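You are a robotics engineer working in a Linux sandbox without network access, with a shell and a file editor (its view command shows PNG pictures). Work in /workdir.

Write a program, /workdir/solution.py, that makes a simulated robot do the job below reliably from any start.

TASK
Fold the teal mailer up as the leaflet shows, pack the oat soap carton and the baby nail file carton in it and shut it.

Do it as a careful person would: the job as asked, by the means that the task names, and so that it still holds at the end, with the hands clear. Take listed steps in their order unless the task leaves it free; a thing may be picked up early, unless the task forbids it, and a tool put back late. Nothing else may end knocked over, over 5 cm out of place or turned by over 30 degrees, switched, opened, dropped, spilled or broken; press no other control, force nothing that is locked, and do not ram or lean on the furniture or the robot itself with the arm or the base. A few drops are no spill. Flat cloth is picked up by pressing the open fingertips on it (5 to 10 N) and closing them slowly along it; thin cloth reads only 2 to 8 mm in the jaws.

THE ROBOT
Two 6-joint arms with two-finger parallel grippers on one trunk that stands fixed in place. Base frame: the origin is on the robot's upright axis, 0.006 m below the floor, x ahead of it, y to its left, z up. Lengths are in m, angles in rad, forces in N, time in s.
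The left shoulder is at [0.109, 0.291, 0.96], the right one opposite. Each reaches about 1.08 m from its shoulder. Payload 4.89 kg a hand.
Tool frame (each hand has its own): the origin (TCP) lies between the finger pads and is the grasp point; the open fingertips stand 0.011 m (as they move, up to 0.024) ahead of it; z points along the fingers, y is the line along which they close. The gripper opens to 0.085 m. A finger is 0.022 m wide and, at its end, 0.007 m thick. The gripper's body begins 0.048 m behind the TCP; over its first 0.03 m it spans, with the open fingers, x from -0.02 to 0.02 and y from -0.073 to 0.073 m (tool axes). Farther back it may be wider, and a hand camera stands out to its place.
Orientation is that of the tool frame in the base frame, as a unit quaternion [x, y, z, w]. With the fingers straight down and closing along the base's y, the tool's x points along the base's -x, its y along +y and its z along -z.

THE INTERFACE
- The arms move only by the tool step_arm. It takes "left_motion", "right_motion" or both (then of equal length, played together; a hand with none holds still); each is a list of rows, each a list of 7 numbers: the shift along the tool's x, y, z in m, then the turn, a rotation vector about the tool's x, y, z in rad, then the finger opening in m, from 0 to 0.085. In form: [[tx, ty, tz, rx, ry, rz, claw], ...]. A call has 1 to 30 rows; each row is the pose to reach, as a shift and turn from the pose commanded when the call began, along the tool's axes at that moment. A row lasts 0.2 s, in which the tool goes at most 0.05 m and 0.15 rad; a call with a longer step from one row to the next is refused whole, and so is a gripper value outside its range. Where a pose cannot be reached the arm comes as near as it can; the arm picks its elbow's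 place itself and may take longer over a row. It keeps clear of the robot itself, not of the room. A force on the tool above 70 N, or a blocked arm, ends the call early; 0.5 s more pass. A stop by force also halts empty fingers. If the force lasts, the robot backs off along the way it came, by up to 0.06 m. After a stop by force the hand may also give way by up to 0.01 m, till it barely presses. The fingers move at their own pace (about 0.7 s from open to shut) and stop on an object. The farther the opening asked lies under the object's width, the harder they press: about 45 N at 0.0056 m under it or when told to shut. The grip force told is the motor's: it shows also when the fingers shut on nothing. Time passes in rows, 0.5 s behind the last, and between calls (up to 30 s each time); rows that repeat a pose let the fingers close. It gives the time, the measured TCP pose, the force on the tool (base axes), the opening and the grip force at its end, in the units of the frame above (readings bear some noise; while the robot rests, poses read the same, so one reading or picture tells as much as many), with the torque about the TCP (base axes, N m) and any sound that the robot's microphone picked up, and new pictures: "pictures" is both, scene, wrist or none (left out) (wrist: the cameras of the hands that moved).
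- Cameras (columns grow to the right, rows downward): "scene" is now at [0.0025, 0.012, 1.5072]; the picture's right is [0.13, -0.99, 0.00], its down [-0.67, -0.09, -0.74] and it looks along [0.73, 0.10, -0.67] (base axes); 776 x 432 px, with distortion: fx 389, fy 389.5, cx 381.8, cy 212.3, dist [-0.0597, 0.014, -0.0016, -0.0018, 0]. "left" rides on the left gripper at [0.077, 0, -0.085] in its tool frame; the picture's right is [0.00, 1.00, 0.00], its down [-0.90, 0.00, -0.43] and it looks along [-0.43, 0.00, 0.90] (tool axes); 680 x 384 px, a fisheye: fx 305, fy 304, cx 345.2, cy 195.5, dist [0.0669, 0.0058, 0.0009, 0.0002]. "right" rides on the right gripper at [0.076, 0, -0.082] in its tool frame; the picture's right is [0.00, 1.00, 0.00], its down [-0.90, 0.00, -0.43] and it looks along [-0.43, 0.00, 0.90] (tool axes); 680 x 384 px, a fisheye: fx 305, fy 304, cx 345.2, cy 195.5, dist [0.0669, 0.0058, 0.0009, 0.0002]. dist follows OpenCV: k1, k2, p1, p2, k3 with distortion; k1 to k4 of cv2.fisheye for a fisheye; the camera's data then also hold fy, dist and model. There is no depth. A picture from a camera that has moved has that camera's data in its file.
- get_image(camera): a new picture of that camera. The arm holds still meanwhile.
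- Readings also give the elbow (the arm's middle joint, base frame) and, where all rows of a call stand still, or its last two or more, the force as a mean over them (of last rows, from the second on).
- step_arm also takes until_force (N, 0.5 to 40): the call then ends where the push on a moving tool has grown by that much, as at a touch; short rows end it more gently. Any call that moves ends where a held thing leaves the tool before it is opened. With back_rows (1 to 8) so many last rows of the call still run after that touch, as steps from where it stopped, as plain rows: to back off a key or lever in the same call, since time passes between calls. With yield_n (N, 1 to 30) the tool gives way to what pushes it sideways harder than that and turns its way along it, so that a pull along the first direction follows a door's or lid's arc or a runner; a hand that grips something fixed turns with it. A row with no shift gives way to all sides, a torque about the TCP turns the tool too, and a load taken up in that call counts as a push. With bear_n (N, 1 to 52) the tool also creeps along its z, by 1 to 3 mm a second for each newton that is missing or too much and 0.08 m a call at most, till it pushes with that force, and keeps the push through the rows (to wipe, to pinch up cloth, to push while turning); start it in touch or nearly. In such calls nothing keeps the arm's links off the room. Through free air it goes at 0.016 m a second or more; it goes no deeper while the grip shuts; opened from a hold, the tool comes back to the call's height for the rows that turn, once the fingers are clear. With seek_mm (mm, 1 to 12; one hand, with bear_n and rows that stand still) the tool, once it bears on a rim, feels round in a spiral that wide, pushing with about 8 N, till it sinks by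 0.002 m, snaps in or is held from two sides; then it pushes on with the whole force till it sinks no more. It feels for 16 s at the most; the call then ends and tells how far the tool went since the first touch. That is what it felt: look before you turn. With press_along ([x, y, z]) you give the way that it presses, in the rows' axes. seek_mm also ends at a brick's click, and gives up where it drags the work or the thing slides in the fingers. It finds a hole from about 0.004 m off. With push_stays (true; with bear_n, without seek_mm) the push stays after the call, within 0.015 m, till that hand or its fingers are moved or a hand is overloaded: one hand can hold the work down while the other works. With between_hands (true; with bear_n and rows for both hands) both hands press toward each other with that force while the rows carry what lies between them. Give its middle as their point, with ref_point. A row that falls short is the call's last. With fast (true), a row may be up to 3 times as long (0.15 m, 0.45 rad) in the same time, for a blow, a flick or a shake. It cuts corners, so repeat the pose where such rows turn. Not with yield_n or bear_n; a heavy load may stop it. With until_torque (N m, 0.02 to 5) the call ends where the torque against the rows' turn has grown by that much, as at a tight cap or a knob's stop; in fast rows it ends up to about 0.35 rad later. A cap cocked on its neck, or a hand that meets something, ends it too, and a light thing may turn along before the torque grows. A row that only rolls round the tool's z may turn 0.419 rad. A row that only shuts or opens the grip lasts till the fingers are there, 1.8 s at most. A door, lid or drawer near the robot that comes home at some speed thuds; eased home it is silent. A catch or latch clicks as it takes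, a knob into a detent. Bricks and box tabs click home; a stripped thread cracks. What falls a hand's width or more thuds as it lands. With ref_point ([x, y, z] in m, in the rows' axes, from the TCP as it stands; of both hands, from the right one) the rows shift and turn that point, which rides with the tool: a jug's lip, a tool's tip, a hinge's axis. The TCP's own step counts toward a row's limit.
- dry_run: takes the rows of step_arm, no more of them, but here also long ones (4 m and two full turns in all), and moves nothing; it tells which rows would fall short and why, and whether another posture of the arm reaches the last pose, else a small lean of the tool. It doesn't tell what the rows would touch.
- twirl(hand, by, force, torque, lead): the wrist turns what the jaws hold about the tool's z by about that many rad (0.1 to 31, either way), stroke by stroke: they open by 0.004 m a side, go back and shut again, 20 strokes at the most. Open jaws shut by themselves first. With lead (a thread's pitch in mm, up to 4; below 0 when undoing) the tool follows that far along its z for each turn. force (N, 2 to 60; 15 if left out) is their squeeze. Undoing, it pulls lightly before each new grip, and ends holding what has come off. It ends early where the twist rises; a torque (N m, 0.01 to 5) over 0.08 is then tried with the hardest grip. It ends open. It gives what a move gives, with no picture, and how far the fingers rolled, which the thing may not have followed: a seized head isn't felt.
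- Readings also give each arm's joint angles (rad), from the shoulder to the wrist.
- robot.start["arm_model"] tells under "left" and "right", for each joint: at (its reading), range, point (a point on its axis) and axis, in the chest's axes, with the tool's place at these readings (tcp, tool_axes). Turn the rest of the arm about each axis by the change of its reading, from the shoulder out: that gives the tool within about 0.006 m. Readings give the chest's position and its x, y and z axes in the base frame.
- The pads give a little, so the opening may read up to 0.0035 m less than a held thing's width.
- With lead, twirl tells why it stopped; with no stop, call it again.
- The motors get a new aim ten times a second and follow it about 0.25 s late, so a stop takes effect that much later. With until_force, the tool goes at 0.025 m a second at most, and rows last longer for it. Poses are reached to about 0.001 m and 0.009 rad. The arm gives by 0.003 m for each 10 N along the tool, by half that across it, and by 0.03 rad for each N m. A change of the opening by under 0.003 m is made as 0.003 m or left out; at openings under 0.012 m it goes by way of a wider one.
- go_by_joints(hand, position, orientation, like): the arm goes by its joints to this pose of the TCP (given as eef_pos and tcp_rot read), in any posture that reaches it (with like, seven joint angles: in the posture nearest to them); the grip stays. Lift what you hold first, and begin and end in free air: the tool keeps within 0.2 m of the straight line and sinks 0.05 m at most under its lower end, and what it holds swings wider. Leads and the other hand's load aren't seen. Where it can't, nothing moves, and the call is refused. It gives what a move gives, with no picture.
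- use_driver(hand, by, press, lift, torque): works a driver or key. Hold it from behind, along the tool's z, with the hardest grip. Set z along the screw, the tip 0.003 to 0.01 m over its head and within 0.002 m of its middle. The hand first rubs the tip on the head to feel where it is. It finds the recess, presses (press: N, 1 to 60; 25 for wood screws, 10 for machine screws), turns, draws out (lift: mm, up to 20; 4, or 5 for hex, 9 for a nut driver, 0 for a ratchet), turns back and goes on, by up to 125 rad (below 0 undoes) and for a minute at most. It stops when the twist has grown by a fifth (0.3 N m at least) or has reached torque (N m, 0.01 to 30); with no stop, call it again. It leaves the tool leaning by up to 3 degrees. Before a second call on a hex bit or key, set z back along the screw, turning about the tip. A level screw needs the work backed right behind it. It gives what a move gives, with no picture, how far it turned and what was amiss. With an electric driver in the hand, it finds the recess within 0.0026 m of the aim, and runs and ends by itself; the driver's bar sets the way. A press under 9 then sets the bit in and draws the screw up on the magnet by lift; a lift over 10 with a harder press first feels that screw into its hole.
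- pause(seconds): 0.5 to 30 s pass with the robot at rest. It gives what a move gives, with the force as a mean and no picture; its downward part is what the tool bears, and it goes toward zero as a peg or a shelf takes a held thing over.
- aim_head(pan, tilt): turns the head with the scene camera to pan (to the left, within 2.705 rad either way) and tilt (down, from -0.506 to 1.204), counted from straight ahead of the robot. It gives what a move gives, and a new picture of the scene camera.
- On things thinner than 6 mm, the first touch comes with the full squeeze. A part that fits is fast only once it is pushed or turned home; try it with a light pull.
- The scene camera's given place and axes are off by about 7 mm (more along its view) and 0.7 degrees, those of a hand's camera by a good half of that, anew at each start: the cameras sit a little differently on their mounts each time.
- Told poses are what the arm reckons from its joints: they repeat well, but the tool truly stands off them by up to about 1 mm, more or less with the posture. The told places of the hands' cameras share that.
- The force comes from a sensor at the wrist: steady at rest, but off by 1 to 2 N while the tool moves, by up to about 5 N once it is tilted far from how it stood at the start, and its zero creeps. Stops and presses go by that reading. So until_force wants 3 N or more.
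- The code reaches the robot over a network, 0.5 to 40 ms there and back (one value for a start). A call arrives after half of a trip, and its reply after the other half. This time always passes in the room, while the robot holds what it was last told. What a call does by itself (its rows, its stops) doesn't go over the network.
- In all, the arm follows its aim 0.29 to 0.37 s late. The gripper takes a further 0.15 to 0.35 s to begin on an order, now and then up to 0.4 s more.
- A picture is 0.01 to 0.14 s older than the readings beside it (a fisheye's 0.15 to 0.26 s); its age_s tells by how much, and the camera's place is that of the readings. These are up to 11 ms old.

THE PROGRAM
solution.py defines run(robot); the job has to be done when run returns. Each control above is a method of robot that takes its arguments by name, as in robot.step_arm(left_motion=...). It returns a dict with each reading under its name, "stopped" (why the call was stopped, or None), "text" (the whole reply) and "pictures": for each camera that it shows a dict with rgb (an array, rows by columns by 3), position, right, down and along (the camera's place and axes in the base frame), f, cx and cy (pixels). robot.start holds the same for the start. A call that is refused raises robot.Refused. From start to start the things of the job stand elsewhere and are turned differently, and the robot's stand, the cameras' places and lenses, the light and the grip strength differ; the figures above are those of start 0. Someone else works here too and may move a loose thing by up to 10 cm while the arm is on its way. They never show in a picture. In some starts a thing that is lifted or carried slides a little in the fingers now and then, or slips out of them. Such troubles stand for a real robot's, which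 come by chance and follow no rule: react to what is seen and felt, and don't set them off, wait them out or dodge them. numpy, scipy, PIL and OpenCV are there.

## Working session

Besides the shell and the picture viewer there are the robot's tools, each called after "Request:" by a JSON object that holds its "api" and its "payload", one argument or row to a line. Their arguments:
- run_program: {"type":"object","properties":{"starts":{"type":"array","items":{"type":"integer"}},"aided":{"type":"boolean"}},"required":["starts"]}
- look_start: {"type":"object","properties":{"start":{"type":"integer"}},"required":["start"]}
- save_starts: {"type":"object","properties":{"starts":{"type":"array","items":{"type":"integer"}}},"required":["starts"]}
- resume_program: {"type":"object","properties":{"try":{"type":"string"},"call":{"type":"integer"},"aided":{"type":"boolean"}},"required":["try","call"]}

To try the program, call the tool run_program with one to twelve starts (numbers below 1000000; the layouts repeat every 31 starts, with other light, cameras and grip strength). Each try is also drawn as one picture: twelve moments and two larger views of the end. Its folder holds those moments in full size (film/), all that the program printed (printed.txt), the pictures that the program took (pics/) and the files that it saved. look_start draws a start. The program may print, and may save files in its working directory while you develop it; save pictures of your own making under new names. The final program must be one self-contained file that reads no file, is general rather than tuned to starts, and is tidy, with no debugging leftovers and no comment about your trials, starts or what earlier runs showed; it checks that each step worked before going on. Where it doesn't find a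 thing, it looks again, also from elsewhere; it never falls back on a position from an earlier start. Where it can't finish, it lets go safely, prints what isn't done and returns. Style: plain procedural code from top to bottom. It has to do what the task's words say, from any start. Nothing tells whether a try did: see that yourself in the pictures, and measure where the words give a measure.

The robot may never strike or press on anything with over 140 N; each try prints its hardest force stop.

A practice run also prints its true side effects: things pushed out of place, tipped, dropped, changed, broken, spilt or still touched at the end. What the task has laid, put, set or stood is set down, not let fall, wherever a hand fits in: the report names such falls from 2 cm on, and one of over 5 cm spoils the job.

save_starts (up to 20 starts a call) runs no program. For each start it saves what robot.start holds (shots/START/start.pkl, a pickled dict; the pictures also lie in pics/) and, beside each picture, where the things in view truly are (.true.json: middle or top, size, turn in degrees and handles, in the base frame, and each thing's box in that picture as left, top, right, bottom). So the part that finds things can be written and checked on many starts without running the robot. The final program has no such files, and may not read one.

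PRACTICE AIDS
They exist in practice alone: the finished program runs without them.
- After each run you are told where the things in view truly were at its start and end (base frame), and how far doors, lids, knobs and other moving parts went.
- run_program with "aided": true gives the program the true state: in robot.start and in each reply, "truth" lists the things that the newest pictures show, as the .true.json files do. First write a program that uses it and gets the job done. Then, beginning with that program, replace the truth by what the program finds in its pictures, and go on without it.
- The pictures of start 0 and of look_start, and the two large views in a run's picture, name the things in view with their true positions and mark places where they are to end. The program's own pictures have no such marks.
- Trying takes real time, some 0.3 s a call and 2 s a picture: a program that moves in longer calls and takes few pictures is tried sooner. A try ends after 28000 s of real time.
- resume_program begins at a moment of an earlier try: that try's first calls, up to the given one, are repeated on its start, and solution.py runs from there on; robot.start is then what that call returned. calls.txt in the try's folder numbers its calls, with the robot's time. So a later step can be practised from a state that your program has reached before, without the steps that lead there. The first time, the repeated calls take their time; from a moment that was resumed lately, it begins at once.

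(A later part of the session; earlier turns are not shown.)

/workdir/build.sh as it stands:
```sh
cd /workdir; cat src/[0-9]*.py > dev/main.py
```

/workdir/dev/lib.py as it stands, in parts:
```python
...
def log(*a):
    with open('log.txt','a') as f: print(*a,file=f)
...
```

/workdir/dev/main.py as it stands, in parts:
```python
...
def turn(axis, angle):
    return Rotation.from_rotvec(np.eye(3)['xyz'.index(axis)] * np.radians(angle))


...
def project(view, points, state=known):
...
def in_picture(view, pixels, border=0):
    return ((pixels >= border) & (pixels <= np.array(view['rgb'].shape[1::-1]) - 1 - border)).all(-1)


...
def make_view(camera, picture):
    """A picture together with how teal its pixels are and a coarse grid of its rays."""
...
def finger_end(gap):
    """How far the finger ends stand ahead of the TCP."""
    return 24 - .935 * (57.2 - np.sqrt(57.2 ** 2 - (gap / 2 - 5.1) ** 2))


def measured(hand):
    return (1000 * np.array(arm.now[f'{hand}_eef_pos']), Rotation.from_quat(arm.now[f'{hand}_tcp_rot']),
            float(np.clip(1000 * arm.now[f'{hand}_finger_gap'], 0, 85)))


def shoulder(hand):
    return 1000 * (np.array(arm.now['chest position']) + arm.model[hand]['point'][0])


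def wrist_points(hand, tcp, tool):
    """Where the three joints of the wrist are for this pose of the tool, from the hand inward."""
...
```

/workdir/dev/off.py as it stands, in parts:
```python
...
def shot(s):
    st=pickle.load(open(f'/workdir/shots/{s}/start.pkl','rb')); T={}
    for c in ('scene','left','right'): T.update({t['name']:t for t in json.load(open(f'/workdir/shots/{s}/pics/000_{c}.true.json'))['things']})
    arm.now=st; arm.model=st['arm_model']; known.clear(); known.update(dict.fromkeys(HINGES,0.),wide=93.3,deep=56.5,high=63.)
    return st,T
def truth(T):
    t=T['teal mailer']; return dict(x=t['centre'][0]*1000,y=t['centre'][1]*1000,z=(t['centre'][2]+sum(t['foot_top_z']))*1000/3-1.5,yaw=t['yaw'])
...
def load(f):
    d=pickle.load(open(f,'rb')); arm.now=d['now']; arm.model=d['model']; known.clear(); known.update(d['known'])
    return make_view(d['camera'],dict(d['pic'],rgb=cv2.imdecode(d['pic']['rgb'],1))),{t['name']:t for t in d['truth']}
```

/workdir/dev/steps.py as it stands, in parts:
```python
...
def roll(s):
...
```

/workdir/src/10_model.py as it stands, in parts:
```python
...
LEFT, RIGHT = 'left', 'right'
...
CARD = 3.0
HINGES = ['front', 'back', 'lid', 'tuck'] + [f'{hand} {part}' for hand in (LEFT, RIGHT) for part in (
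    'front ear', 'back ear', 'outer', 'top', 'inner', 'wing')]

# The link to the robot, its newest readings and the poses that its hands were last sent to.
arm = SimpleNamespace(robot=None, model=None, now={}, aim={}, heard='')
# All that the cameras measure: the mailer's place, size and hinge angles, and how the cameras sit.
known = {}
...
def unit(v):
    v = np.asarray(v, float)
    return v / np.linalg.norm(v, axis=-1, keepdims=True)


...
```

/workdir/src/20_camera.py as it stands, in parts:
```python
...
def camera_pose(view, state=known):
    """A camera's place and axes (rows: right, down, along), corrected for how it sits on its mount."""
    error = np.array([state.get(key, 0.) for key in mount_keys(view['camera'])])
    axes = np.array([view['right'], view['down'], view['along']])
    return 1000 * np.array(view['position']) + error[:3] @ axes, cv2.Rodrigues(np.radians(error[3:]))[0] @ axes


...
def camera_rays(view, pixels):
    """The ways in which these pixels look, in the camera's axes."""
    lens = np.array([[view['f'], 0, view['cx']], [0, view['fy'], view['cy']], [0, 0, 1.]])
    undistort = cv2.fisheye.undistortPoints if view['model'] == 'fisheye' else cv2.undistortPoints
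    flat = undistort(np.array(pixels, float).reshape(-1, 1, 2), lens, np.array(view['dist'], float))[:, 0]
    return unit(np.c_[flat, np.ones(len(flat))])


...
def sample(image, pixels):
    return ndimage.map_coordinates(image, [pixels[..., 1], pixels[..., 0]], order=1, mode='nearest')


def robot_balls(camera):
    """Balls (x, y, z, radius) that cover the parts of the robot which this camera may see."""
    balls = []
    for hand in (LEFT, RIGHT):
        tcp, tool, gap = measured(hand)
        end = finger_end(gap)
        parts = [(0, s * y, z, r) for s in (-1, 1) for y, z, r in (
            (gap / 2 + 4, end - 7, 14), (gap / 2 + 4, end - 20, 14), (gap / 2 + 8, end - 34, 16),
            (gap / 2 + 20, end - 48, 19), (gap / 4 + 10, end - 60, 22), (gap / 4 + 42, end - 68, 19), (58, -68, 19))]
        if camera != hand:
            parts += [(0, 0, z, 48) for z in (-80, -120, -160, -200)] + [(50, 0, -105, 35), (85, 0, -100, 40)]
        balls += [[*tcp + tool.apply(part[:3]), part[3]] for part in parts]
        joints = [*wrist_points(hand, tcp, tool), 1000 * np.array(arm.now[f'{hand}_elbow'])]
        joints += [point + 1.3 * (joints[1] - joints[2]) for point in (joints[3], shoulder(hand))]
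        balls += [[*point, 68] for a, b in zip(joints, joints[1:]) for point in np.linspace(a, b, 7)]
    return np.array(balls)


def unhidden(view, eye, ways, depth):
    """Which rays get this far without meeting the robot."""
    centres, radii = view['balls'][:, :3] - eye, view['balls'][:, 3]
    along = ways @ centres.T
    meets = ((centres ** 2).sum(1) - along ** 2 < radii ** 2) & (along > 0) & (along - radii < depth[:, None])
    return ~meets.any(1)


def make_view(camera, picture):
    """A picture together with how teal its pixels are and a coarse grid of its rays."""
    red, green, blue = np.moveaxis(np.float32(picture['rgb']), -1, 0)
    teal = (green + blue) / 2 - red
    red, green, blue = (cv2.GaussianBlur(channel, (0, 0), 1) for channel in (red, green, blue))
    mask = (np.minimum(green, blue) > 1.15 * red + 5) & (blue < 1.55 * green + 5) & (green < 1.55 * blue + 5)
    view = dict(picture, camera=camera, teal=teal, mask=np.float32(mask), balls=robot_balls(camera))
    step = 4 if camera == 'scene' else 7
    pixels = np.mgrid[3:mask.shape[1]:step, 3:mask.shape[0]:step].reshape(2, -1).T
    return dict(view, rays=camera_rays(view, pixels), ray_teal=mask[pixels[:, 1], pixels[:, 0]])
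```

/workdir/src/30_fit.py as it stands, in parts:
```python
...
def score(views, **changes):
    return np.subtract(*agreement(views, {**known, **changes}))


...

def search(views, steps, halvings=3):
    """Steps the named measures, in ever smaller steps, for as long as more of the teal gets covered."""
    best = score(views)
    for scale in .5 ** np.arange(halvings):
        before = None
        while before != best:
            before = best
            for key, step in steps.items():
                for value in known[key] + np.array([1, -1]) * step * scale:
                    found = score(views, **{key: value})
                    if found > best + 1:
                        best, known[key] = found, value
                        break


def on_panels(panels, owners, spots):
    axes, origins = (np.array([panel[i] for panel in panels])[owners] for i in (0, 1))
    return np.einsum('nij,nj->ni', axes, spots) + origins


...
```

Request:
{"api": "run_program", "payload": {
  "starts": [24,2,9,11],
  "aided": true
}}

```text
start 24: the program ran to its end; ended at 52 s after 27 calls; force stops 0; side effects: gift soap broken; gift buds broken; picture: runs/046_start24/film.png
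truly, at the start (base frame, m): teal mailer middle [0.665, 0.049, 0.735], turned -56.0 degrees; oat soap carton middle [0.664, -0.276, 0.747], turned -36.0 degrees; teal mailer inside top [0.668, 0.051, 0.736], turned -56.0 degrees; baby nail file carton middle [0.74, -0.332, 0.746], turned -36.0 degrees; teal mailer left wall top middle [0.576, 0.182, 0.735], turned to -0.0 degrees (shut 90.0, open 0.0); teal mailer left inner wall middle [0.557, 0.21, 0.735], turned to -0.0 degrees (shut 90.0, open 0.0); teal mailer left outer wall middle [0.595, 0.153, 0.735], turned to -0.0 degrees (shut 90.0, open 0.0); teal mailer left front ear middle [0.529, 0.096, 0.735], turned to -0.0 degrees (shut 90.0, open 0.0); gift tray middle [0.702, -0.304, 0.738], turned -36.0 degrees; teal mailer left back ear middle [0.673, 0.193, 0.735], turned to 0.0 degrees (shut 90.0, open 0.0); teal mailer front wall middle [0.592, 0.0, 0.735], turned to -0.0 degrees (shut 90.0, open 0.0); teal mailer back wall middle [0.738, 0.098, 0.735], turned to -0.0 degrees (shut 90.0, open 0.0); teal mailer left lid wing middle [0.752, 0.234, 0.735], turned to 0.0 degrees (shut 90.0, open 0.0); teal mailer right front ear middle [0.657, -0.095, 0.735], turned to -0.0 degrees (shut 90.0, open 0.0); teal mailer right inner wall middle [0.773, -0.112, 0.735], turned to -0.0 degrees (shut 90.0, open 0.0); teal mailer lid middle [0.81, 0.146, 0.735], turned to -0.0 degrees (shut 90.0, open 0.0)
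truly, at the end (base frame, m): teal mailer middle [0.665, 0.049, 0.735], turned -56.0 degrees; oat soap carton middle [0.664, -0.276, 0.747], turned -36.0 degrees; teal mailer inside top [0.668, 0.051, 0.736], turned -56.0 degrees; baby nail file carton middle [0.74, -0.332, 0.746], turned -36.0 degrees; gift tray middle [0.702, -0.304, 0.738], turned -36.0 degrees; teal mailer right inner wall middle [0.773, -0.112, 0.735], turned to -0.0 degrees (shut 90.0, open 0.0); teal mailer left wall top middle [0.576, 0.182, 0.735], turned to -0.0 degrees (shut 90.0, open 0.0); teal mailer left inner wall middle [0.557, 0.21, 0.735], turned to -0.0 degrees (shut 90.0, open 0.0); teal mailer left outer wall middle [0.595, 0.153, 0.735], turned to -0.0 degrees (shut 90.0, open 0.0); teal mailer left front ear middle [0.529, 0.096, 0.735], turned to -0.0 degrees (shut 90.0, open 0.0); teal mailer right wall top middle [0.754, -0.084, 0.735], turned to -0.0 degrees (shut 90.0, open 0.0); teal mailer right front ear middle [0.657, -0.095, 0.735], turned to -0.0 degrees (shut 90.0, open 0.0); teal mailer left back ear middle [0.673, 0.193, 0.735], turned to 0.0 degrees (shut 90.0, open 0.0); teal mailer right outer wall middle [0.734, -0.055, 0.735], turned to 0.0 degrees (shut 90.0, open 0.0); teal mailer front wall middle [0.592, 0.0, 0.735], turned to -0.0 degrees (shut 90.0, open 0.0); teal mailer back wall middle [0.738, 0.098, 0.735], turned to -0.0 degrees (shut 90.0, open 0.0)
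truly, parts that move: teal mailer left wall top turns from 90 (shut) to 0 (open) degrees: -0 at the start, -0 to -0 on the way, -0 at the end; teal mailer left inner wall turns from 90 (shut) to 0 (open) degrees: -0 at the start, -0 to -0 on the way, -0 at the end; teal mailer left outer wall turns from 90 (shut) to 0 (open) degrees: -0 at the start, -0 to -0 on the way, -0 at the end; teal mailer left front ear turns from 90 (shut) to 0 (open) degrees: -0 at the start, -0 to -0 on the way, -0 at the end; teal mailer left back ear turns from 90 (shut) to 0 (open) degrees: 0 at the start, 0 to 0 on the way, 0 at the end; teal mailer front wall turns from 90 (shut) to 0 (open) degrees: -0 at the start, -0 to -0 on the way, -0 at the end; teal mailer back wall turns from 90 (shut) to 0 (open) degrees: -0 at the start, -0 to -0 on the way, -0 at the end; teal mailer left lid wing turns from 90 (shut) to 0 (open) degrees: 0 at the start, 0 to 0 on the way, 0 at the end
shut 68.8
oat soap carton 53.0: 0.0:52.8/0.1 0.5:52.8/0.0 1.0:52.4/3.1 1.5:52.4/1.8 2.0:51.3/0.3 CRACK
baby nail file carton 47.0: 0.0:47.1/0.1 0.5:46.7/2.7 1.0:46.7/5.8 1.5:46.4/6.9 2.0:46.4/7.6 2.5:45.6/3.5 3.0:45.2/6.2 3.5:44.1/0.1 CRACK

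start 2: the program ran to its end; ended at 46 s after 24 calls; force stops 0; side effects: gift soap broken; gift buds broken; picture: runs/046_start2/film.png
truly, at the start (base frame, m): teal mailer middle [0.698, 0.174, 0.75], turned -65.0 degrees; oat soap carton middle [0.667, -0.31, 0.763], turned -38.0 degrees; teal mailer inside top [0.701, 0.175, 0.752], turned -65.0 degrees; baby nail file carton middle [0.739, -0.366, 0.761], turned -38.0 degrees; teal mailer left outer wall middle [0.645, 0.287, 0.75], turned to -0.0 degrees (shut 90.0, open 0.0); teal mailer left wall top middle [0.63, 0.318, 0.75], turned to -0.0 degrees (shut 90.0, open 0.0); teal mailer left front ear middle [0.57, 0.241, 0.75], turned to -0.0 degrees (shut 90.0, open 0.0); teal mailer left back ear middle [0.727, 0.314, 0.75], turned to 0.0 degrees (shut 90.0, open 0.0); teal mailer front wall middle [0.618, 0.137, 0.75], turned to -0.0 degrees (shut 90.0, open 0.0); teal mailer back wall middle [0.777, 0.211, 0.75], turned to -0.0 degrees (shut 90.0, open 0.0); teal mailer left inner wall middle [0.615, 0.35, 0.75], turned to -0.0 degrees (shut 90.0, open 0.0); teal mailer left lid wing middle [0.811, 0.343, 0.75], turned to 0.0 degrees (shut 90.0, open 0.0); teal mailer lid middle [0.856, 0.248, 0.75], turned to -0.0 degrees (shut 90.0, open 0.0); teal mailer right outer wall middle [0.75, 0.06, 0.75], turned to 0.0 degrees (shut 90.0, open 0.0); teal mailer right front ear middle [0.668, 0.033, 0.75], turned to -0.0 degrees (shut 90.0, open 0.0); teal mailer right back ear middle [0.825, 0.106, 0.75], turned to 0.0 degrees (shut 90.0, open 0.0)
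truly, at the end (base frame, m): teal mailer middle [0.698, 0.174, 0.75], turned -65.0 degrees; oat soap carton middle [0.667, -0.31, 0.763], turned -38.0 degrees; teal mailer inside top [0.701, 0.175, 0.752], turned -65.0 degrees; baby nail file carton middle [0.739, -0.366, 0.761], turned -38.0 degrees; gift tray middle [0.703, -0.338, 0.754], turned -38.0 degrees; teal mailer left outer wall middle [0.645, 0.287, 0.75], turned to -0.0 degrees (shut 90.0, open 0.0); teal mailer left wall top middle [0.63, 0.318, 0.75], turned to -0.0 degrees (shut 90.0, open 0.0); teal mailer left front ear middle [0.57, 0.241, 0.75], turned to -0.0 degrees (shut 90.0, open 0.0); teal mailer left back ear middle [0.727, 0.314, 0.75], turned to 0.0 degrees (shut 90.0, open 0.0); teal mailer front wall middle [0.618, 0.137, 0.75], turned to -0.0 degrees (shut 90.0, open 0.0); teal mailer back wall middle [0.777, 0.211, 0.75], turned to -0.0 degrees (shut 90.0, open 0.0); teal mailer left inner wall middle [0.615, 0.35, 0.75], turned to -0.0 degrees (shut 90.0, open 0.0); teal mailer left lid wing middle [0.811, 0.343, 0.75], turned to 0.0 degrees (shut 90.0, open 0.0); teal mailer lid middle [0.856, 0.248, 0.75], turned to -0.0 degrees (shut 90.0, open 0.0); teal mailer right outer wall middle [0.75, 0.06, 0.75], turned to 0.0 degrees (shut 90.0, open 0.0); teal mailer right front ear middle [0.668, 0.033, 0.75], turned to -0.0 degrees (shut 90.0, open 0.0)
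truly, parts that move: teal mailer left outer wall turns from 90 (shut) to 0 (open) degrees: -0 at the start, -0 to -0 on the way, -0 at the end; teal mailer left wall top turns from 90 (shut) to 0 (open) degrees: -0 at the start, -0 to -0 on the way, -0 at the end; teal mailer left front ear turns from 90 (shut) to 0 (open) degrees: -0 at the start, -0 to -0 on the way, -0 at the end; teal mailer left back ear turns from 90 (shut) to 0 (open) degrees: 0 at the start, 0 to 0 on the way, 0 at the end; teal mailer front wall turns from 90 (shut) to 0 (open) degrees: -0 at the start, -0 to -0 on the way, -0 at the end; teal mailer back wall turns from 90 (shut) to 0 (open) degrees: -0 at the start, -0 to -0 on the way, -0 at the end; teal mailer left inner wall turns from 90 (shut) to 0 (open) degrees: -0 at the start, -0 to -0 on the way, -0 at the end; teal mailer left lid wing turns from 90 (shut) to 0 (open) degrees: 0 at the start, 0 to 0 on the way, 0 at the end
shut 55.1
oat soap carton 48.0: 0.0:47.9/1.7 0.5:47.9/0.6 1.0:47.6/3.8 1.5:47.6/5.3 2.0:45.9/0.1 CRACK
baby nail file carton 44.0: 0.0:43.9/0.0 0.5:43.5/0.0 1.0:43.2/2.5 1.5:43.2/4.8 2.0:43.2/6.2 2.5:41.5/0.1 CRACK

start 9: the program ran to its end; ended at 72 s after 35 calls; force stops 0; side effects: gift buds broken; picture: runs/046_start9/film.png
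truly, at the start (base frame, m): teal mailer middle [0.683, 0.18, 0.744], turned -85.0 degrees; oat soap carton middle [0.685, -0.233, 0.758], turned -19.0 degrees; teal mailer inside top [0.687, 0.18, 0.745], turned -85.0 degrees; baby nail file carton middle [0.779, -0.266, 0.755], turned -19.0 degrees; teal mailer left wall top middle [0.67, 0.339, 0.744], turned to -0.0 degrees (shut 90.0, open 0.0); teal mailer left outer wall middle [0.672, 0.304, 0.744], turned to 0.0 degrees (shut 90.0, open 0.0); teal mailer left front ear middle [0.587, 0.287, 0.744], turned to -0.0 degrees (shut 90.0, open 0.0); teal mailer left inner wall middle [0.667, 0.373, 0.744], turned to -0.0 degrees (shut 90.0, open 0.0); teal mailer left back ear middle [0.76, 0.301, 0.744], turned to 0.0 degrees (shut 90.0, open 0.0); teal mailer front wall middle [0.595, 0.172, 0.744], turned to -0.0 degrees (shut 90.0, open 0.0); teal mailer back wall middle [0.771, 0.187, 0.744], turned to -0.0 degrees (shut 90.0, open 0.0); teal mailer left lid wing middle [0.848, 0.299, 0.744], turned to 0.0 degrees (shut 90.0, open 0.0); teal mailer lid middle [0.857, 0.194, 0.744], turned to -0.0 degrees (shut 90.0, open 0.0); gift tray middle [0.732, -0.249, 0.747], turned -19.0 degrees; teal mailer right front ear middle [0.606, 0.058, 0.744], turned to -0.0 degrees (shut 90.0, open 0.0); teal mailer right outer wall middle [0.693, 0.055, 0.744], turned to 0.0 degrees (shut 90.0, open 0.0)
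truly, at the end (base frame, m): teal mailer middle [0.683, 0.18, 0.744], turned -85.0 degrees; oat soap carton middle [0.685, -0.233, 0.758], turned -19.0 degrees; teal mailer inside top [0.687, 0.18, 0.745], turned -85.0 degrees; baby nail file carton middle [0.781, -0.266, 0.755], turned -19.0 degrees; gift tray middle [0.733, -0.249, 0.747], turned -19.0 degrees; teal mailer left wall top middle [0.67, 0.339, 0.744], turned to -0.0 degrees (shut 90.0, open 0.0); teal mailer left outer wall middle [0.672, 0.304, 0.744], turned to 0.0 degrees (shut 90.0, open 0.0); teal mailer left front ear middle [0.587, 0.287, 0.744], turned to -0.0 degrees (shut 90.0, open 0.0); teal mailer left inner wall middle [0.667, 0.373, 0.744], turned to -0.0 degrees (shut 90.0, open 0.0); teal mailer left back ear middle [0.76, 0.301, 0.744], turned to 0.0 degrees (shut 90.0, open 0.0); teal mailer right inner wall middle [0.698, -0.014, 0.744], turned to -0.0 degrees (shut 90.0, open 0.0); teal mailer front wall middle [0.595, 0.172, 0.744], turned to -0.0 degrees (shut 90.0, open 0.0); teal mailer right wall top middle [0.696, 0.02, 0.744], turned to -0.0 degrees (shut 90.0, open 0.0); teal mailer back wall middle [0.771, 0.187, 0.744], turned to -0.0 degrees (shut 90.0, open 0.0); teal mailer left lid wing middle [0.848, 0.299, 0.744], turned to 0.0 degrees (shut 90.0, open 0.0); teal mailer right outer wall middle [0.693, 0.055, 0.744], turned to 0.0 degrees (shut 90.0, open 0.0)
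truly, parts that move: teal mailer left wall top turns from 90 (shut) to 0 (open) degrees: -0 at the start, -0 to -0 on the way, -0 at the end; teal mailer left outer wall turns from 90 (shut) to 0 (open) degrees: 0 at the start, 0 to 0 on the way, 0 at the end; teal mailer left front ear turns from 90 (shut) to 0 (open) degrees: -0 at the start, -0 to -0 on the way, -0 at the end; teal mailer left inner wall turns from 90 (shut) to 0 (open) degrees: -0 at the start, -0 to -0 on the way, -0 at the end; teal mailer left back ear turns from 90 (shut) to 0 (open) degrees: 0 at the start, 0 to 0 on the way, 0 at the end; teal mailer front wall turns from 90 (shut) to 0 (open) degrees: -0 at the start, -0 to -0 on the way, -0 at the end; teal mailer back wall turns from 90 (shut) to 0 (open) degrees: -0 at the start, -0 to -0 on the way, -0 at the end; teal mailer left lid wing turns from 90 (shut) to 0 (open) degrees: 0 at the start, 0 to 0 on the way, 0 at the end
shut 70.1
oat soap carton 50.0: 0.0:50.4/0.1 0.5:49.7/2.9 1.0:50.1/1.4 1.5:48.4/15.9 2.0:49.1/6.9 2.5:48.8/8.5 3.0:48.4/14.5 3.5:48.4/18.9 4.0:48.4/17.6 4.5:48.0/23.5 5.0:48.0/25.1 5.5:47.6/29.8 6.0:47.2/32.0 6.5:47.2/31.1 7.0:46.0/32.0 7.5:46.0/32.5 8.0:45.2/34.4
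baby nail file carton 48.0: 0.0:48.4/0.1 0.5:48.0/2.1 1.0:48.0/2.6 1.5:47.6/5.6 2.0:46.4/0.1 CRACK

start 11: the program ran to its end; ended at 55 s after 28 calls; force stops 0; side effects: gift soap broken; gift buds broken; picture: runs/046_start11/film.png
truly, at the start (base frame, m): teal mailer middle [0.709, -0.102, 0.736], turned -97.0 degrees; oat soap carton middle [0.619, -0.453, 0.749], turned -7.0 degrees; teal mailer inside top [0.713, -0.102, 0.737], turned -97.0 degrees; baby nail file carton middle [0.712, -0.465, 0.747], turned -7.0 degrees; gift tray middle [0.666, -0.459, 0.739], turned -7.0 degrees; teal mailer left front ear middle [0.638, 0.023, 0.736], turned to -0.0 degrees (shut 90.0, open 0.0); teal mailer front wall middle [0.622, -0.091, 0.736], turned to -0.0 degrees (shut 90.0, open 0.0); teal mailer left outer wall middle [0.725, 0.022, 0.736], turned to 0.0 degrees (shut 90.0, open 0.0); teal mailer left wall top middle [0.73, 0.057, 0.736], turned to -0.0 degrees (shut 90.0, open 0.0); teal mailer left inner wall middle [0.734, 0.091, 0.736], turned to -0.0 degrees (shut 90.0, open 0.0); teal mailer right inner wall middle [0.685, -0.294, 0.736], turned to -0.0 degrees (shut 90.0, open 0.0); teal mailer left back ear middle [0.81, 0.001, 0.736], turned to 0.0 degrees (shut 90.0, open 0.0); teal mailer right wall top middle [0.689, -0.26, 0.736], turned to -0.0 degrees (shut 90.0, open 0.0); teal mailer right front ear middle [0.609, -0.205, 0.736], turned to -0.0 degrees (shut 90.0, open 0.0); teal mailer back wall middle [0.797, -0.113, 0.736], turned to -0.0 degrees (shut 90.0, open 0.0); teal mailer right outer wall middle [0.694, -0.226, 0.736], turned to 0.0 degrees (shut 90.0, open 0.0)
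truly, at the end (base frame, m): teal mailer middle [0.709, -0.102, 0.736], turned -97.0 degrees; oat soap carton middle [0.619, -0.453, 0.749], turned -7.0 degrees; teal mailer inside top [0.713, -0.102, 0.737], turned -97.0 degrees; baby nail file carton middle [0.712, -0.465, 0.747], turned -7.0 degrees; gift tray middle [0.666, -0.459, 0.739], turned -7.0 degrees; teal mailer right inner wall middle [0.685, -0.294, 0.736], turned to -0.0 degrees (shut 90.0, open 0.0); teal mailer right wall top middle [0.689, -0.26, 0.736], turned to -0.0 degrees (shut 90.0, open 0.0); teal mailer right outer wall middle [0.694, -0.226, 0.736], turned to 0.0 degrees (shut 90.0, open 0.0); teal mailer right back ear middle [0.781, -0.227, 0.736], turned to 0.0 degrees (shut 90.0, open 0.0); teal mailer left front ear middle [0.638, 0.023, 0.736], turned to -0.0 degrees (shut 90.0, open 0.0); teal mailer front wall middle [0.622, -0.091, 0.736], turned to -0.0 degrees (shut 90.0, open 0.0); teal mailer left outer wall middle [0.725, 0.022, 0.736], turned to 0.0 degrees (shut 90.0, open 0.0); teal mailer left wall top middle [0.73, 0.057, 0.736], turned to -0.0 degrees (shut 90.0, open 0.0); teal mailer right front ear middle [0.609, -0.205, 0.736], turned to -0.0 degrees (shut 90.0, open 0.0); teal mailer right lid wing middle [0.869, -0.228, 0.736], turned to 0.0 degrees (shut 90.0, open 0.0); teal mailer left inner wall middle [0.734, 0.091, 0.736], turned to -0.0 degrees (shut 90.0, open 0.0)
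truly, parts that move: teal mailer left front ear turns from 90 (shut) to 0 (open) degrees: -0 at the start, -0 to -0 on the way, -0 at the end; teal mailer front wall turns from 90 (shut) to 0 (open) degrees: -0 at the start, -0 to -0 on the way, -0 at the end; teal mailer left outer wall turns from 90 (shut) to 0 (open) degrees: 0 at the start, 0 to 0 on the way, 0 at the end; teal mailer left wall top turns from 90 (shut) to 0 (open) degrees: -0 at the start, -0 to -0 on the way, -0 at the end; teal mailer left inner wall turns from 90 (shut) to 0 (open) degrees: -0 at the start, -0 to -0 on the way, -0 at the end; teal mailer right inner wall turns from 90 (shut) to 0 (open) degrees: -0 at the start, -0 to -0 on the way, -0 at the end; teal mailer left back ear turns from 90 (shut) to 0 (open) degrees: 0 at the start, 0 to 0 on the way, 0 at the end; teal mailer right wall top turns from 90 (shut) to 0 (open) degrees: -0 at the start, -0 to -0 on the way, -0 at the end
shut 62.5
oat soap carton 49.0: 0.0:48.7/0.0 0.5:49.1/0.7 1.0:48.3/2.3 1.5:48.1/4.6 2.0:47.7/6.1 2.5:47.7/7.3 3.0:47.7/7.7 3.5:46.0/11.0 4.0:44.7/0.1 CRACK
baby nail file carton 45.0: 0.0:45.1/1.4 0.5:45.1/1.3 1.0:44.7/3.5 1.5:44.3/5.3 2.0:44.1/5.9 2.5:42.8/0.0 CRACK
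```

```bash
cd /workdir && tail -n 5 runs/046*/printed.txt; grep FAIL -A8 runs/046*/log.txt
```

```text
==> runs/046_start11/printed.txt <==
shut 62.5
oat soap carton 49.0: 0.0:48.7/0.0 0.5:49.1/0.7 1.0:48.3/2.3 1.5:48.1/4.6 2.0:47.7/6.1 2.5:47.7/7.3 3.0:47.7/7.7 3.5:46.0/11.0 4.0:44.7/0.1 CRACK
baby nail file carton 45.0: 0.0:45.1/1.4 0.5:45.1/1.3 1.0:44.7/3.5 1.5:44.3/5.3 2.0:44.1/5.9 2.5:42.8/0.0 CRACK

==> runs/046_start2/printed.txt <==
shut 55.1
oat soap carton 48.0: 0.0:47.9/1.7 0.5:47.9/0.6 1.0:47.6/3.8 1.5:47.6/5.3 2.0:45.9/0.1 CRACK
baby nail file carton 44.0: 0.0:43.9/0.0 0.5:43.5/0.0 1.0:43.2/2.5 1.5:43.2/4.8 2.0:43.2/6.2 2.5:41.5/0.1 CRACK

==> runs/046_start24/printed.txt <==
shut 68.8
oat soap carton 53.0: 0.0:52.8/0.1 0.5:52.8/0.0 1.0:52.4/3.1 1.5:52.4/1.8 2.0:51.3/0.3 CRACK
baby nail file carton 47.0: 0.0:47.1/0.1 0.5:46.7/2.7 1.0:46.7/5.8 1.5:46.4/6.9 2.0:46.4/7.6 2.5:45.6/3.5 3.0:45.2/6.2 3.5:44.1/0.1 CRACK

==> runs/046_start9/printed.txt <==
shut 70.1
oat soap carton 50.0: 0.0:50.4/0.1 0.5:49.7/2.9 1.0:50.1/1.4 1.5:48.4/15.9 2.0:49.1/6.9 2.5:48.8/8.5 3.0:48.4/14.5 3.5:48.4/18.9 4.0:48.4/17.6 4.5:48.0/23.5 5.0:48.0/25.1 5.5:47.6/29.8 6.0:47.2/32.0 6.5:47.2/31.1 7.0:46.0/32.0 7.5:46.0/32.5 8.0:45.2/34.4
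baby nail file carton 48.0: 0.0:48.4/0.1 0.5:48.0/2.1 1.0:48.0/2.6 1.5:47.6/5.6 2.0:46.4/0.1 CRACK
```

```bash
cd /workdir
cat > t4.py <<'E'
from dev.off import *
import colorsys
def hs(c): h,s,v=colorsys.rgb_to_hsv(*c); return f"{h*360:3.0f}/{s:.2f}"
for s in ALL:
    st,T=shot(s)
    for c in ('right',):
        Tc={t['name']:t for t in json.load(open(f'shots/{s}/pics/000_{c}.true.json'))['things']}
        if not all(n in Tc for n in ('oat soap carton','baby nail file carton','gift tray')): continue
        v=make_view(c,st['pictures'][c])
        def col(t,a,b,z):
            P=turn('z',t['yaw']).apply(np.c_[a.ravel(),b.ravel(),0*a.ravel()])+[*np.array(t['centre'][:2])*1000,z*1000]
            px=project(v,P); px=px[in_picture(v,px)].astype(int); return v['rgb'][px[:,1],px[:,0]].astype(float)
        a,b=np.mgrid[-14:15:3,-25:26:3]
        y,p=(np.median(col(Tc[n],a,b,Tc[n]['foot_top_z'][1]),0) for n in ('oat soap carton','baby nail file carton'))
        t=Tc['gift tray']; w=np.median(col(t,*np.mgrid[-6:7:3,-45:46:3],t['foot_top_z'][0]),0)
        an=np.linspace(0,6.28,200); o=col(t,150*np.cos(an),120*np.sin(an),t['foot_top_z'][0]); o=o[(o[:,0]>o[:,2]+10)&(o[:,0]>60)]
        H=[colorsys.rgb_to_hsv(*x)[0]*360 for x in o/w]; o=np.median(o,0)
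        print(s,w.astype(int),'raw',hs(y),hs(p),hs(o),'| wb',hs(y/w),hs(p/w),hs(o/w),'%.0f'%np.percentile(H,95))
E
python3 t4.py
```

```text
1 [230 213 210] raw  49/0.34 339/0.20  28/0.36 | wb  62/0.29 321/0.13  34/0.30 35
5 [241 243 236] raw  54/0.44 313/0.04  44/0.42 | wb  53/0.43 286/0.06  42/0.41 46
6 [237 241 222] raw  55/0.45 346/0.16  40/0.32 | wb  53/0.42 323/0.18  34/0.28 36
7 [218 220 216] raw  55/0.43 340/0.10  21/0.32 | wb  54/0.42 332/0.11  19/0.31 23
9 [228 240 211] raw  60/0.49   9/0.17  46/0.40 | wb  54/0.45 333/0.18  36/0.35 38
10 [218 215 221] raw  50/0.37 323/0.18  45/0.25 | wb  52/0.38 329/0.17  48/0.26 51
11 [241 243 222] raw  53/0.49 354/0.19  50/0.31 | wb  51/0.44 331/0.20  46/0.25 49
12 [215 217 208] raw  55/0.56  34/0.37  42/0.32 | wb  54/0.54  31/0.35  39/0.29 40
20 [248 239 231] raw  53/0.52 350/0.18  44/0.37 | wb  57/0.48 336/0.15  48/0.32 71
21 [217 220 205] raw  52/0.59 349/0.22  22/0.31 | wb  51/0.57 334/0.23  14/0.27 20
22 [255 255 255] raw  60/0.30 320/0.11  46/0.29 | wb  60/0.30 320/0.11  46/0.29 58
24 [180 182 180] raw  54/0.51 334/0.24  42/0.27 | wb  53/0.51 333/0.25  40/0.27 44
25 [255 243 228] raw  51/0.49 353/0.21  36/0.41 | wb  56/0.43 331/0.17  38/0.34 41
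26 [255 237 232] raw  44/0.51 344/0.27  18/0.44 | wb  51/0.46 333/0.21  20/0.38 23
30 [255 250 255] raw  51/0.40 331/0.23  18/0.21 | wb  54/0.40 333/0.22  23/0.21 27
110 [238 235 182] raw  57/0.51 358/0.17  44/0.41 | wb  57/0.37 277/0.23  33/0.23 313
777777 [255 252 243] raw  58/0.27 345/0.15  43/0.34 | wb  61/0.24 329/0.14  44/0.30 46
```

```bash
cd /workdir
python3 - <<'E'
import re
p='/workdir/src/30_fit.py'; s=open(p).read()
a=s.index('def search(views'); b=s.index('def on_panels')
s=s[:a]+'''def climb(merit, state, steps, halvings, least_gain=0):
    """Steps the named measures of the state, in ever smaller steps, for as long as its merit grows."""
    best = merit(state)
    for scale in .5 ** np.arange(halvings):
        before = None
        while before != best:
            before = best
            for key, step in steps.items():
                for value in state[key] + np.array([1, -1]) * step * scale:
                    found = merit({**state, key: value})
                    if found > best + least_gain:
                        best, state[key] = found, value
                        break
    return best


def search(views, steps, halvings=3):
    climb(lambda state: score(views, **state), known, steps, halvings, 1)


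'''+s[b:]
open(p,'w').write(s)
p='/workdir/src/20_camera.py'; s=open(p).read()
a=s.index('def robot_balls'); b=s.index('def unhidden')
s=s[:a]+'''def arm_balls(hand, target, body=True):
    """Balls (x, y, z, radius) that cover the arm at this target, with or without the gripper's body."""
    tcp, tool, gap = target
    end = finger_end(gap)
    parts = [(0, s * y, z, r) for s in (-1, 1) for y, z, r in (
        (gap / 2 + 4, end - 7, 14), (gap / 2 + 4, end - 20, 14), (gap / 2 + 8, end - 34, 16),
        (gap / 2 + 20, end - 48, 19), (gap / 4 + 10, end - 60, 22), (gap / 4 + 42, end - 68, 19), (58, -68, 19))]
    if body:
        parts += [(0, 0, z, 48) for z in (-80, -120, -160, -200)] + [(50, 0, -105, 35), (85, 0, -100, 40)]
    joints = [*wrist_points(hand, tcp, tool), 1000 * np.array(arm.now[f'{hand}_elbow'])]
    joints += [point + 1.3 * (joints[1] - joints[2]) for point in (joints[3], shoulder(hand))]
    return np.array([[*tcp + tool.apply(part[:3]), part[3]] for part in parts]
                    + [[*point, 68] for a, b in zip(joints, joints[1:]) for point in np.linspace(a, b, 7)])


'''+s[b:]
s=s.replace("""    view = dict(picture, camera=camera, teal=teal, mask=np.float32(mask), balls=robot_balls(camera))
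""","""    balls = np.concatenate([arm_balls(hand, measured(hand), hand != camera) for hand in (LEFT, RIGHT)])
    view = dict(picture, camera=camera, teal=teal, mask=np.float32(mask), balls=balls)
""")
open(p,'w').write(s)
p='/workdir/src/10_model.py'; s=open(p).read()
s=s.replace("""'inner', 'wing')]
""","""'inner', 'wing')]
SOAP, FILES = 'oat soap carton', 'baby nail file carton'
USUAL_SIZE = {SOAP: dict(wide=50, long=75, high=21), FILES: dict(wide=45.5, long=85, high=18)}
""")
open(p,'w').write(s)
E
cat > src/35_cartons.py <<'E'
# ---------------------------------------------------------------- finding the cartons in pictures

def carton_tint(view, name):
    """How strongly each pixel shows this carton's colour: yellow for the soap, pink for the nail files."""
    red, green, blue = np.moveaxis(np.log(cv2.GaussianBlur(np.float32(view['rgb']), (0, 0), .8) + 30), -1, 0)
    return np.maximum(green - blue - abs(red - green) if name == SOAP else red + 1.5 * blue - 2.5 * green, -.3)


def carton_corners(carton):
    return cv2.boxPoints(((carton['x'], carton['y']), (carton['wide'], carton['long']), carton['yaw']))


def rim_contrast(view, tint, carton):
    """Spots all round the carton's outline as the camera would see it, and how much the tint drops at each."""
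    eye, corners, top = camera_pose(view)[0], carton_corners(carton), carton['z'] + carton['high']
    feet = eye[:2] + (corners - eye[:2]) * (eye[2] - top) / (eye[2] - carton['z'])
    hull = cv2.convexHull(np.float32(np.r_[corners, feet]))[:, 0]
    sides = np.roll(hull, -1, 0) - hull
    lengths = np.r_[0, np.cumsum(np.linalg.norm(sides, axis=1))]
    share, side = np.modf(np.interp(np.arange(.005, 1, .01) * lengths[-1], lengths, range(len(lengths))))
    sides = sides[side.astype(int)]
    spots = np.c_[hull[side.astype(int)] + share[:, None] * sides, top + 0 * share]
    out = unit(np.c_[sides[:, 1], -sides[:, 0], 0 * share]) * 1.5 * np.linalg.norm(spots.mean(0) - eye) / view['f']
    return spots, np.subtract(*sample(tint, project(view, np.array([spots - out, spots + out]))))


def fit_carton(view, tint, carton, steps):
    """Fits the named measures to the tint's edges. Gives the contrast that most of the outline has."""
    usual = dict(carton)

    def merit(guess):
        odd = sum((guess[key] / usual[key] - 1) ** 2 for key in ('wide', 'long'))
        return np.arcsinh(rim_contrast(view, tint, guess)[1] / .05).mean() - odd

    climb(merit, carton, steps, 5)
    spots, contrast = rim_contrast(view, tint, carton)
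    eye = camera_pose(view)[0]
    seen = unhidden(view, eye, unit(spots - eye), np.linalg.norm(spots - eye, axis=1))
    return np.percentile(contrast[seen], 25) if seen.mean() > .4 else 0


def find_carton(view, name):
    """The carton's place, turn and size, from the patch of its colour that has its shape; None if there is none."""
    eye, axes = camera_pose(view)
    tint, size, guesses = carton_tint(view, name), USUAL_SIZE[name], []
    foot = known['z'] + CARD
    ground = cv2.convexHull(np.float32([*known['tray'], [known['x'], known['y']]]))
    for level in np.arange(-.15, .8, .03):
        patches = np.uint8(cv2.GaussianBlur(tint, (0, 0), 1) > level)
        for contour in cv2.findContours(patches, cv2.RETR_LIST, cv2.CHAIN_APPROX_SIMPLE)[0]:
            if cv2.contourArea(contour, True) > -60:
                continue
            ways = camera_rays(view, contour) @ axes
            outline = np.float32(eye[:2] + ways[:, :2] / ways[:, 2:] * (foot + .75 * size['high'] - eye[2]))
            (x, y), (a, b), yaw = cv2.minAreaRect(outline)
            if (ways[:, 2].max() < 0 and .5 < cv2.contourArea(outline) / size['wide'] / size['long'] < 2
                    and max(a, b) < 130 and cv2.pointPolygonTest(ground, (x, y), True) > -160):
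                guesses += [dict(size, x=x, y=y, z=foot, yaw=yaw + more) for more in (0, 90)]
    guesses.sort(key=lambda guess: -rim_contrast(view, tint, guess)[1].mean())
    fits = [fit_carton(view, tint, guess, dict(x=4, y=4, yaw=6, wide=4, long=4)) for guess in guesses[:4]]
    return guesses[np.argmax(fits)] if fits and max(fits) > .02 else None


E
sh build.sh; cat > t4.py <<'E'
from dev.off import *
def ev(v,T,tag):
    o=tag
    for n in (SOAP,FILES):
        t0=time.time(); c=find_carton(v,n); dt=time.time()-t0
        if n not in T: o+=' | -'+(' FALSE' if c else ''); continue
        t=T[n]
        if not c: o+=' | MISS'; continue
        e=np.r_[c['x']-t['centre'][0]*1000,c['y']-t['centre'][1]*1000,(c['yaw']-t['yaw']+90)%180-90,c['wide']-t['size'][0]*1000,c['long']-t['size'][1]*1000]
        o+=f" | {e} q{fit_carton(v,carton_tint(v,n),c,{}):.2f} {dt:.1f}s"
    print(re.sub(' +',' ',o))
for f in ['036_start0/v024','036_start0/v026','036_start18/v025','036_start18/v027','036_start1/v033','036_start1/v035','037_start30/v035','037_start30/v037']:
    ev(*load(f'runs/{f}.pkl'),f)
for s in ALL:
    st,T=shot(s)
    if 'gift tray' not in T: continue
    t=T['gift tray']; known.update(truth(T),tray=cv2.boxPoints((tuple(np.array(t['centre'][:2])*1000),(215,145),t['yaw'])))
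    for c in ('right','scene'):
        Tc={t['name']:t for t in json.load(open(f'shots/{s}/pics/000_{c}.true.json'))['things']}
        if c=='right' and (SOAP in Tc or FILES in Tc) or s%4==0: ev(make_view(c,st['pictures'][c]),Tc,f'{s} {c}')
E
python3 t4.py
```

```text
036_start0/v024 | [ 1. 1.3 0.3 -3.2 -1.8] q0.20 0.1s | [ 1.6 0.3 0.4 -1.2 0. ] q0.21 0.1s
036_start0/v026 | [ 0.5 2.4 0.2 -1.8 -1.5] q0.07 0.1s | [ 0.5 1.4 0.3 -0.8 0.2] q0.19 0.1s
036_start18/v025 | [ 1. -0. 0.2 -2. -1. ] q0.23 0.1s | [ 1.6 1.3 0. -2.2 0. ] q0.21 0.1s
036_start18/v027 | [ 0.3 0.7 0.4 -1.8 -1. ] q0.16 0.1s | [ 0.8 2.1 0.2 -1.5 -0.2] q0.16 0.1s
036_start1/v033 | [ 1.1 0.7 -0. -0.8 -1.5] q0.13 0.1s | [ 1.3 1. -0.5 -0.2 -1.2] q0.19 0.1s
036_start1/v035 | [ 0.7 2.1 -0.4 -0.8 -1.5] q0.18 0.1s | [ 1.4 1.9 -0.4 -1.2 -0.8] q0.17 0.1s
037_start30/v035 | [ 1. 0.9 0.6 -2. -2.5] q0.25 0.1s | [ 0.5 0.2 0.3 -0.8 -2. ] q0.21 0.1s
037_start30/v037 | [ 0.2 1.2 0.2 -0.8 -1.8] q0.19 0.1s | [ 0.1 0.2 -0.1 -2. -1.5] q0.22 0.1s
1 right | [-2.6 -0.5 -0.6 -2.2 -2.8] q0.19 0.1s | [-1. -0.8 -1.1 -0.5 -1.8] q0.17 0.1s
5 right | [ 1.8 -0.9 -0.3 -2.5 -2.2] q0.22 0.1s | [ 2.8 -2.5 -0.5 -0.5 0.2] q0.09 0.1s
6 right | [-0.7 -3.2 0.2 -3. -2.5] q0.20 0.1s | [-0.2 -4.5 -0.2 -2.8 -1.2] q0.15 0.1s
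7 right | [ 0.6 -0. -0.4 -2. -0.5] q0.23 0.1s | [ 0.7 -0.2 -0.3 0.8 -1.8] q0.08 0.1s
9 right | [ 2.8 4.2 -0.4 -1.5 0.2] q0.28 0.1s | [ 2.6 3.6 -0.7 -3. -0.2] q0.16 0.1s
10 right | [-2.6 -9.3 0.1 -5. -6.8] q0.16 0.1s | [-2.1 -6.9 -0.7 -2.2 -2.2] q0.17 0.1s
11 right | [-1.4 -1.8 -0.2 -0.5 1. ] q0.25 0.1s | [-0. -1.7 -0.3 -1.2 1.2] q0.17 0.1s
12 right | [ 0.5 1.6 -0.4 -2.8 -2.2] q0.31 0.1s | MISS
12 scene | [21.1 -4.3 -0.2 -1.8 -1.2] q0.21 0.1s | [22.3 -2.9 -0. -0.2 1.5] q0.26 0.1s
20 right | [ 0.9 2.6 0.5 -1.2 -1. ] q0.28 0.1s | [ 1.5 -1. 0.2 1. -0.8] q0.13 0.1s
20 scene | [-1.5 8.3 0.5 -3.2 -5. ] q0.23 0.1s | MISS
21 right | [-3.4 2.7 0.2 -1.5 -1.2] q0.31 0.1s | [-1.3 2.1 -0.3 -1. 0. ] q0.24 0.1s
22 right | [ 5.1 2.9 -0.1 -2.8 -2.5] q0.20 0.1s | [ 5. 2.8 0.3 -3.8 -2.8] q0.14 0.1s
24 right | [-7.2 1.6 -0.8 -0.5 -2. ] q0.30 0.1s | [-6.7 0.8 -0.5 -0.8 -0.8] q0.25 0.1s
24 scene | [ 0.3 3. -2. -6. 0. ] q0.10 0.1s | [ 1.4 2.7 -1.7 -3.5 -1. ] q0.15 0.1s
25 right | [-1.8 -0.5 -0.3 -2. -2.5] q0.21 0.1s | [-2.9 0.7 -0.4 -2.5 0. ] q0.13 0.1s
26 right | [ 0.3 -5.4 0.7 -1.5 -3. ] q0.27 0.1s | [-2.1 -4.8 0.2 -2.2 -3.2] q0.15 0.1s
30 right | [10.4 2.9 0.4 -2.5 -2.8] q0.20 0.1s | [ 7.7 2. 1.5 -1.8 -4.8] q0.26 0.1s
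110 right | [ 2. -2.9 0.3 -4. -3. ] q0.25 0.1s | [ 2.2 -2.3 0.7 -5. -2.2] q0.12 0.1s
777777 right | [-0.7 -3.2 0.4 -3. -2. ] q0.16 0.1s | [-0.9 -2.2 0.9 -2.5 -1.5] q0.14 0.1s
```

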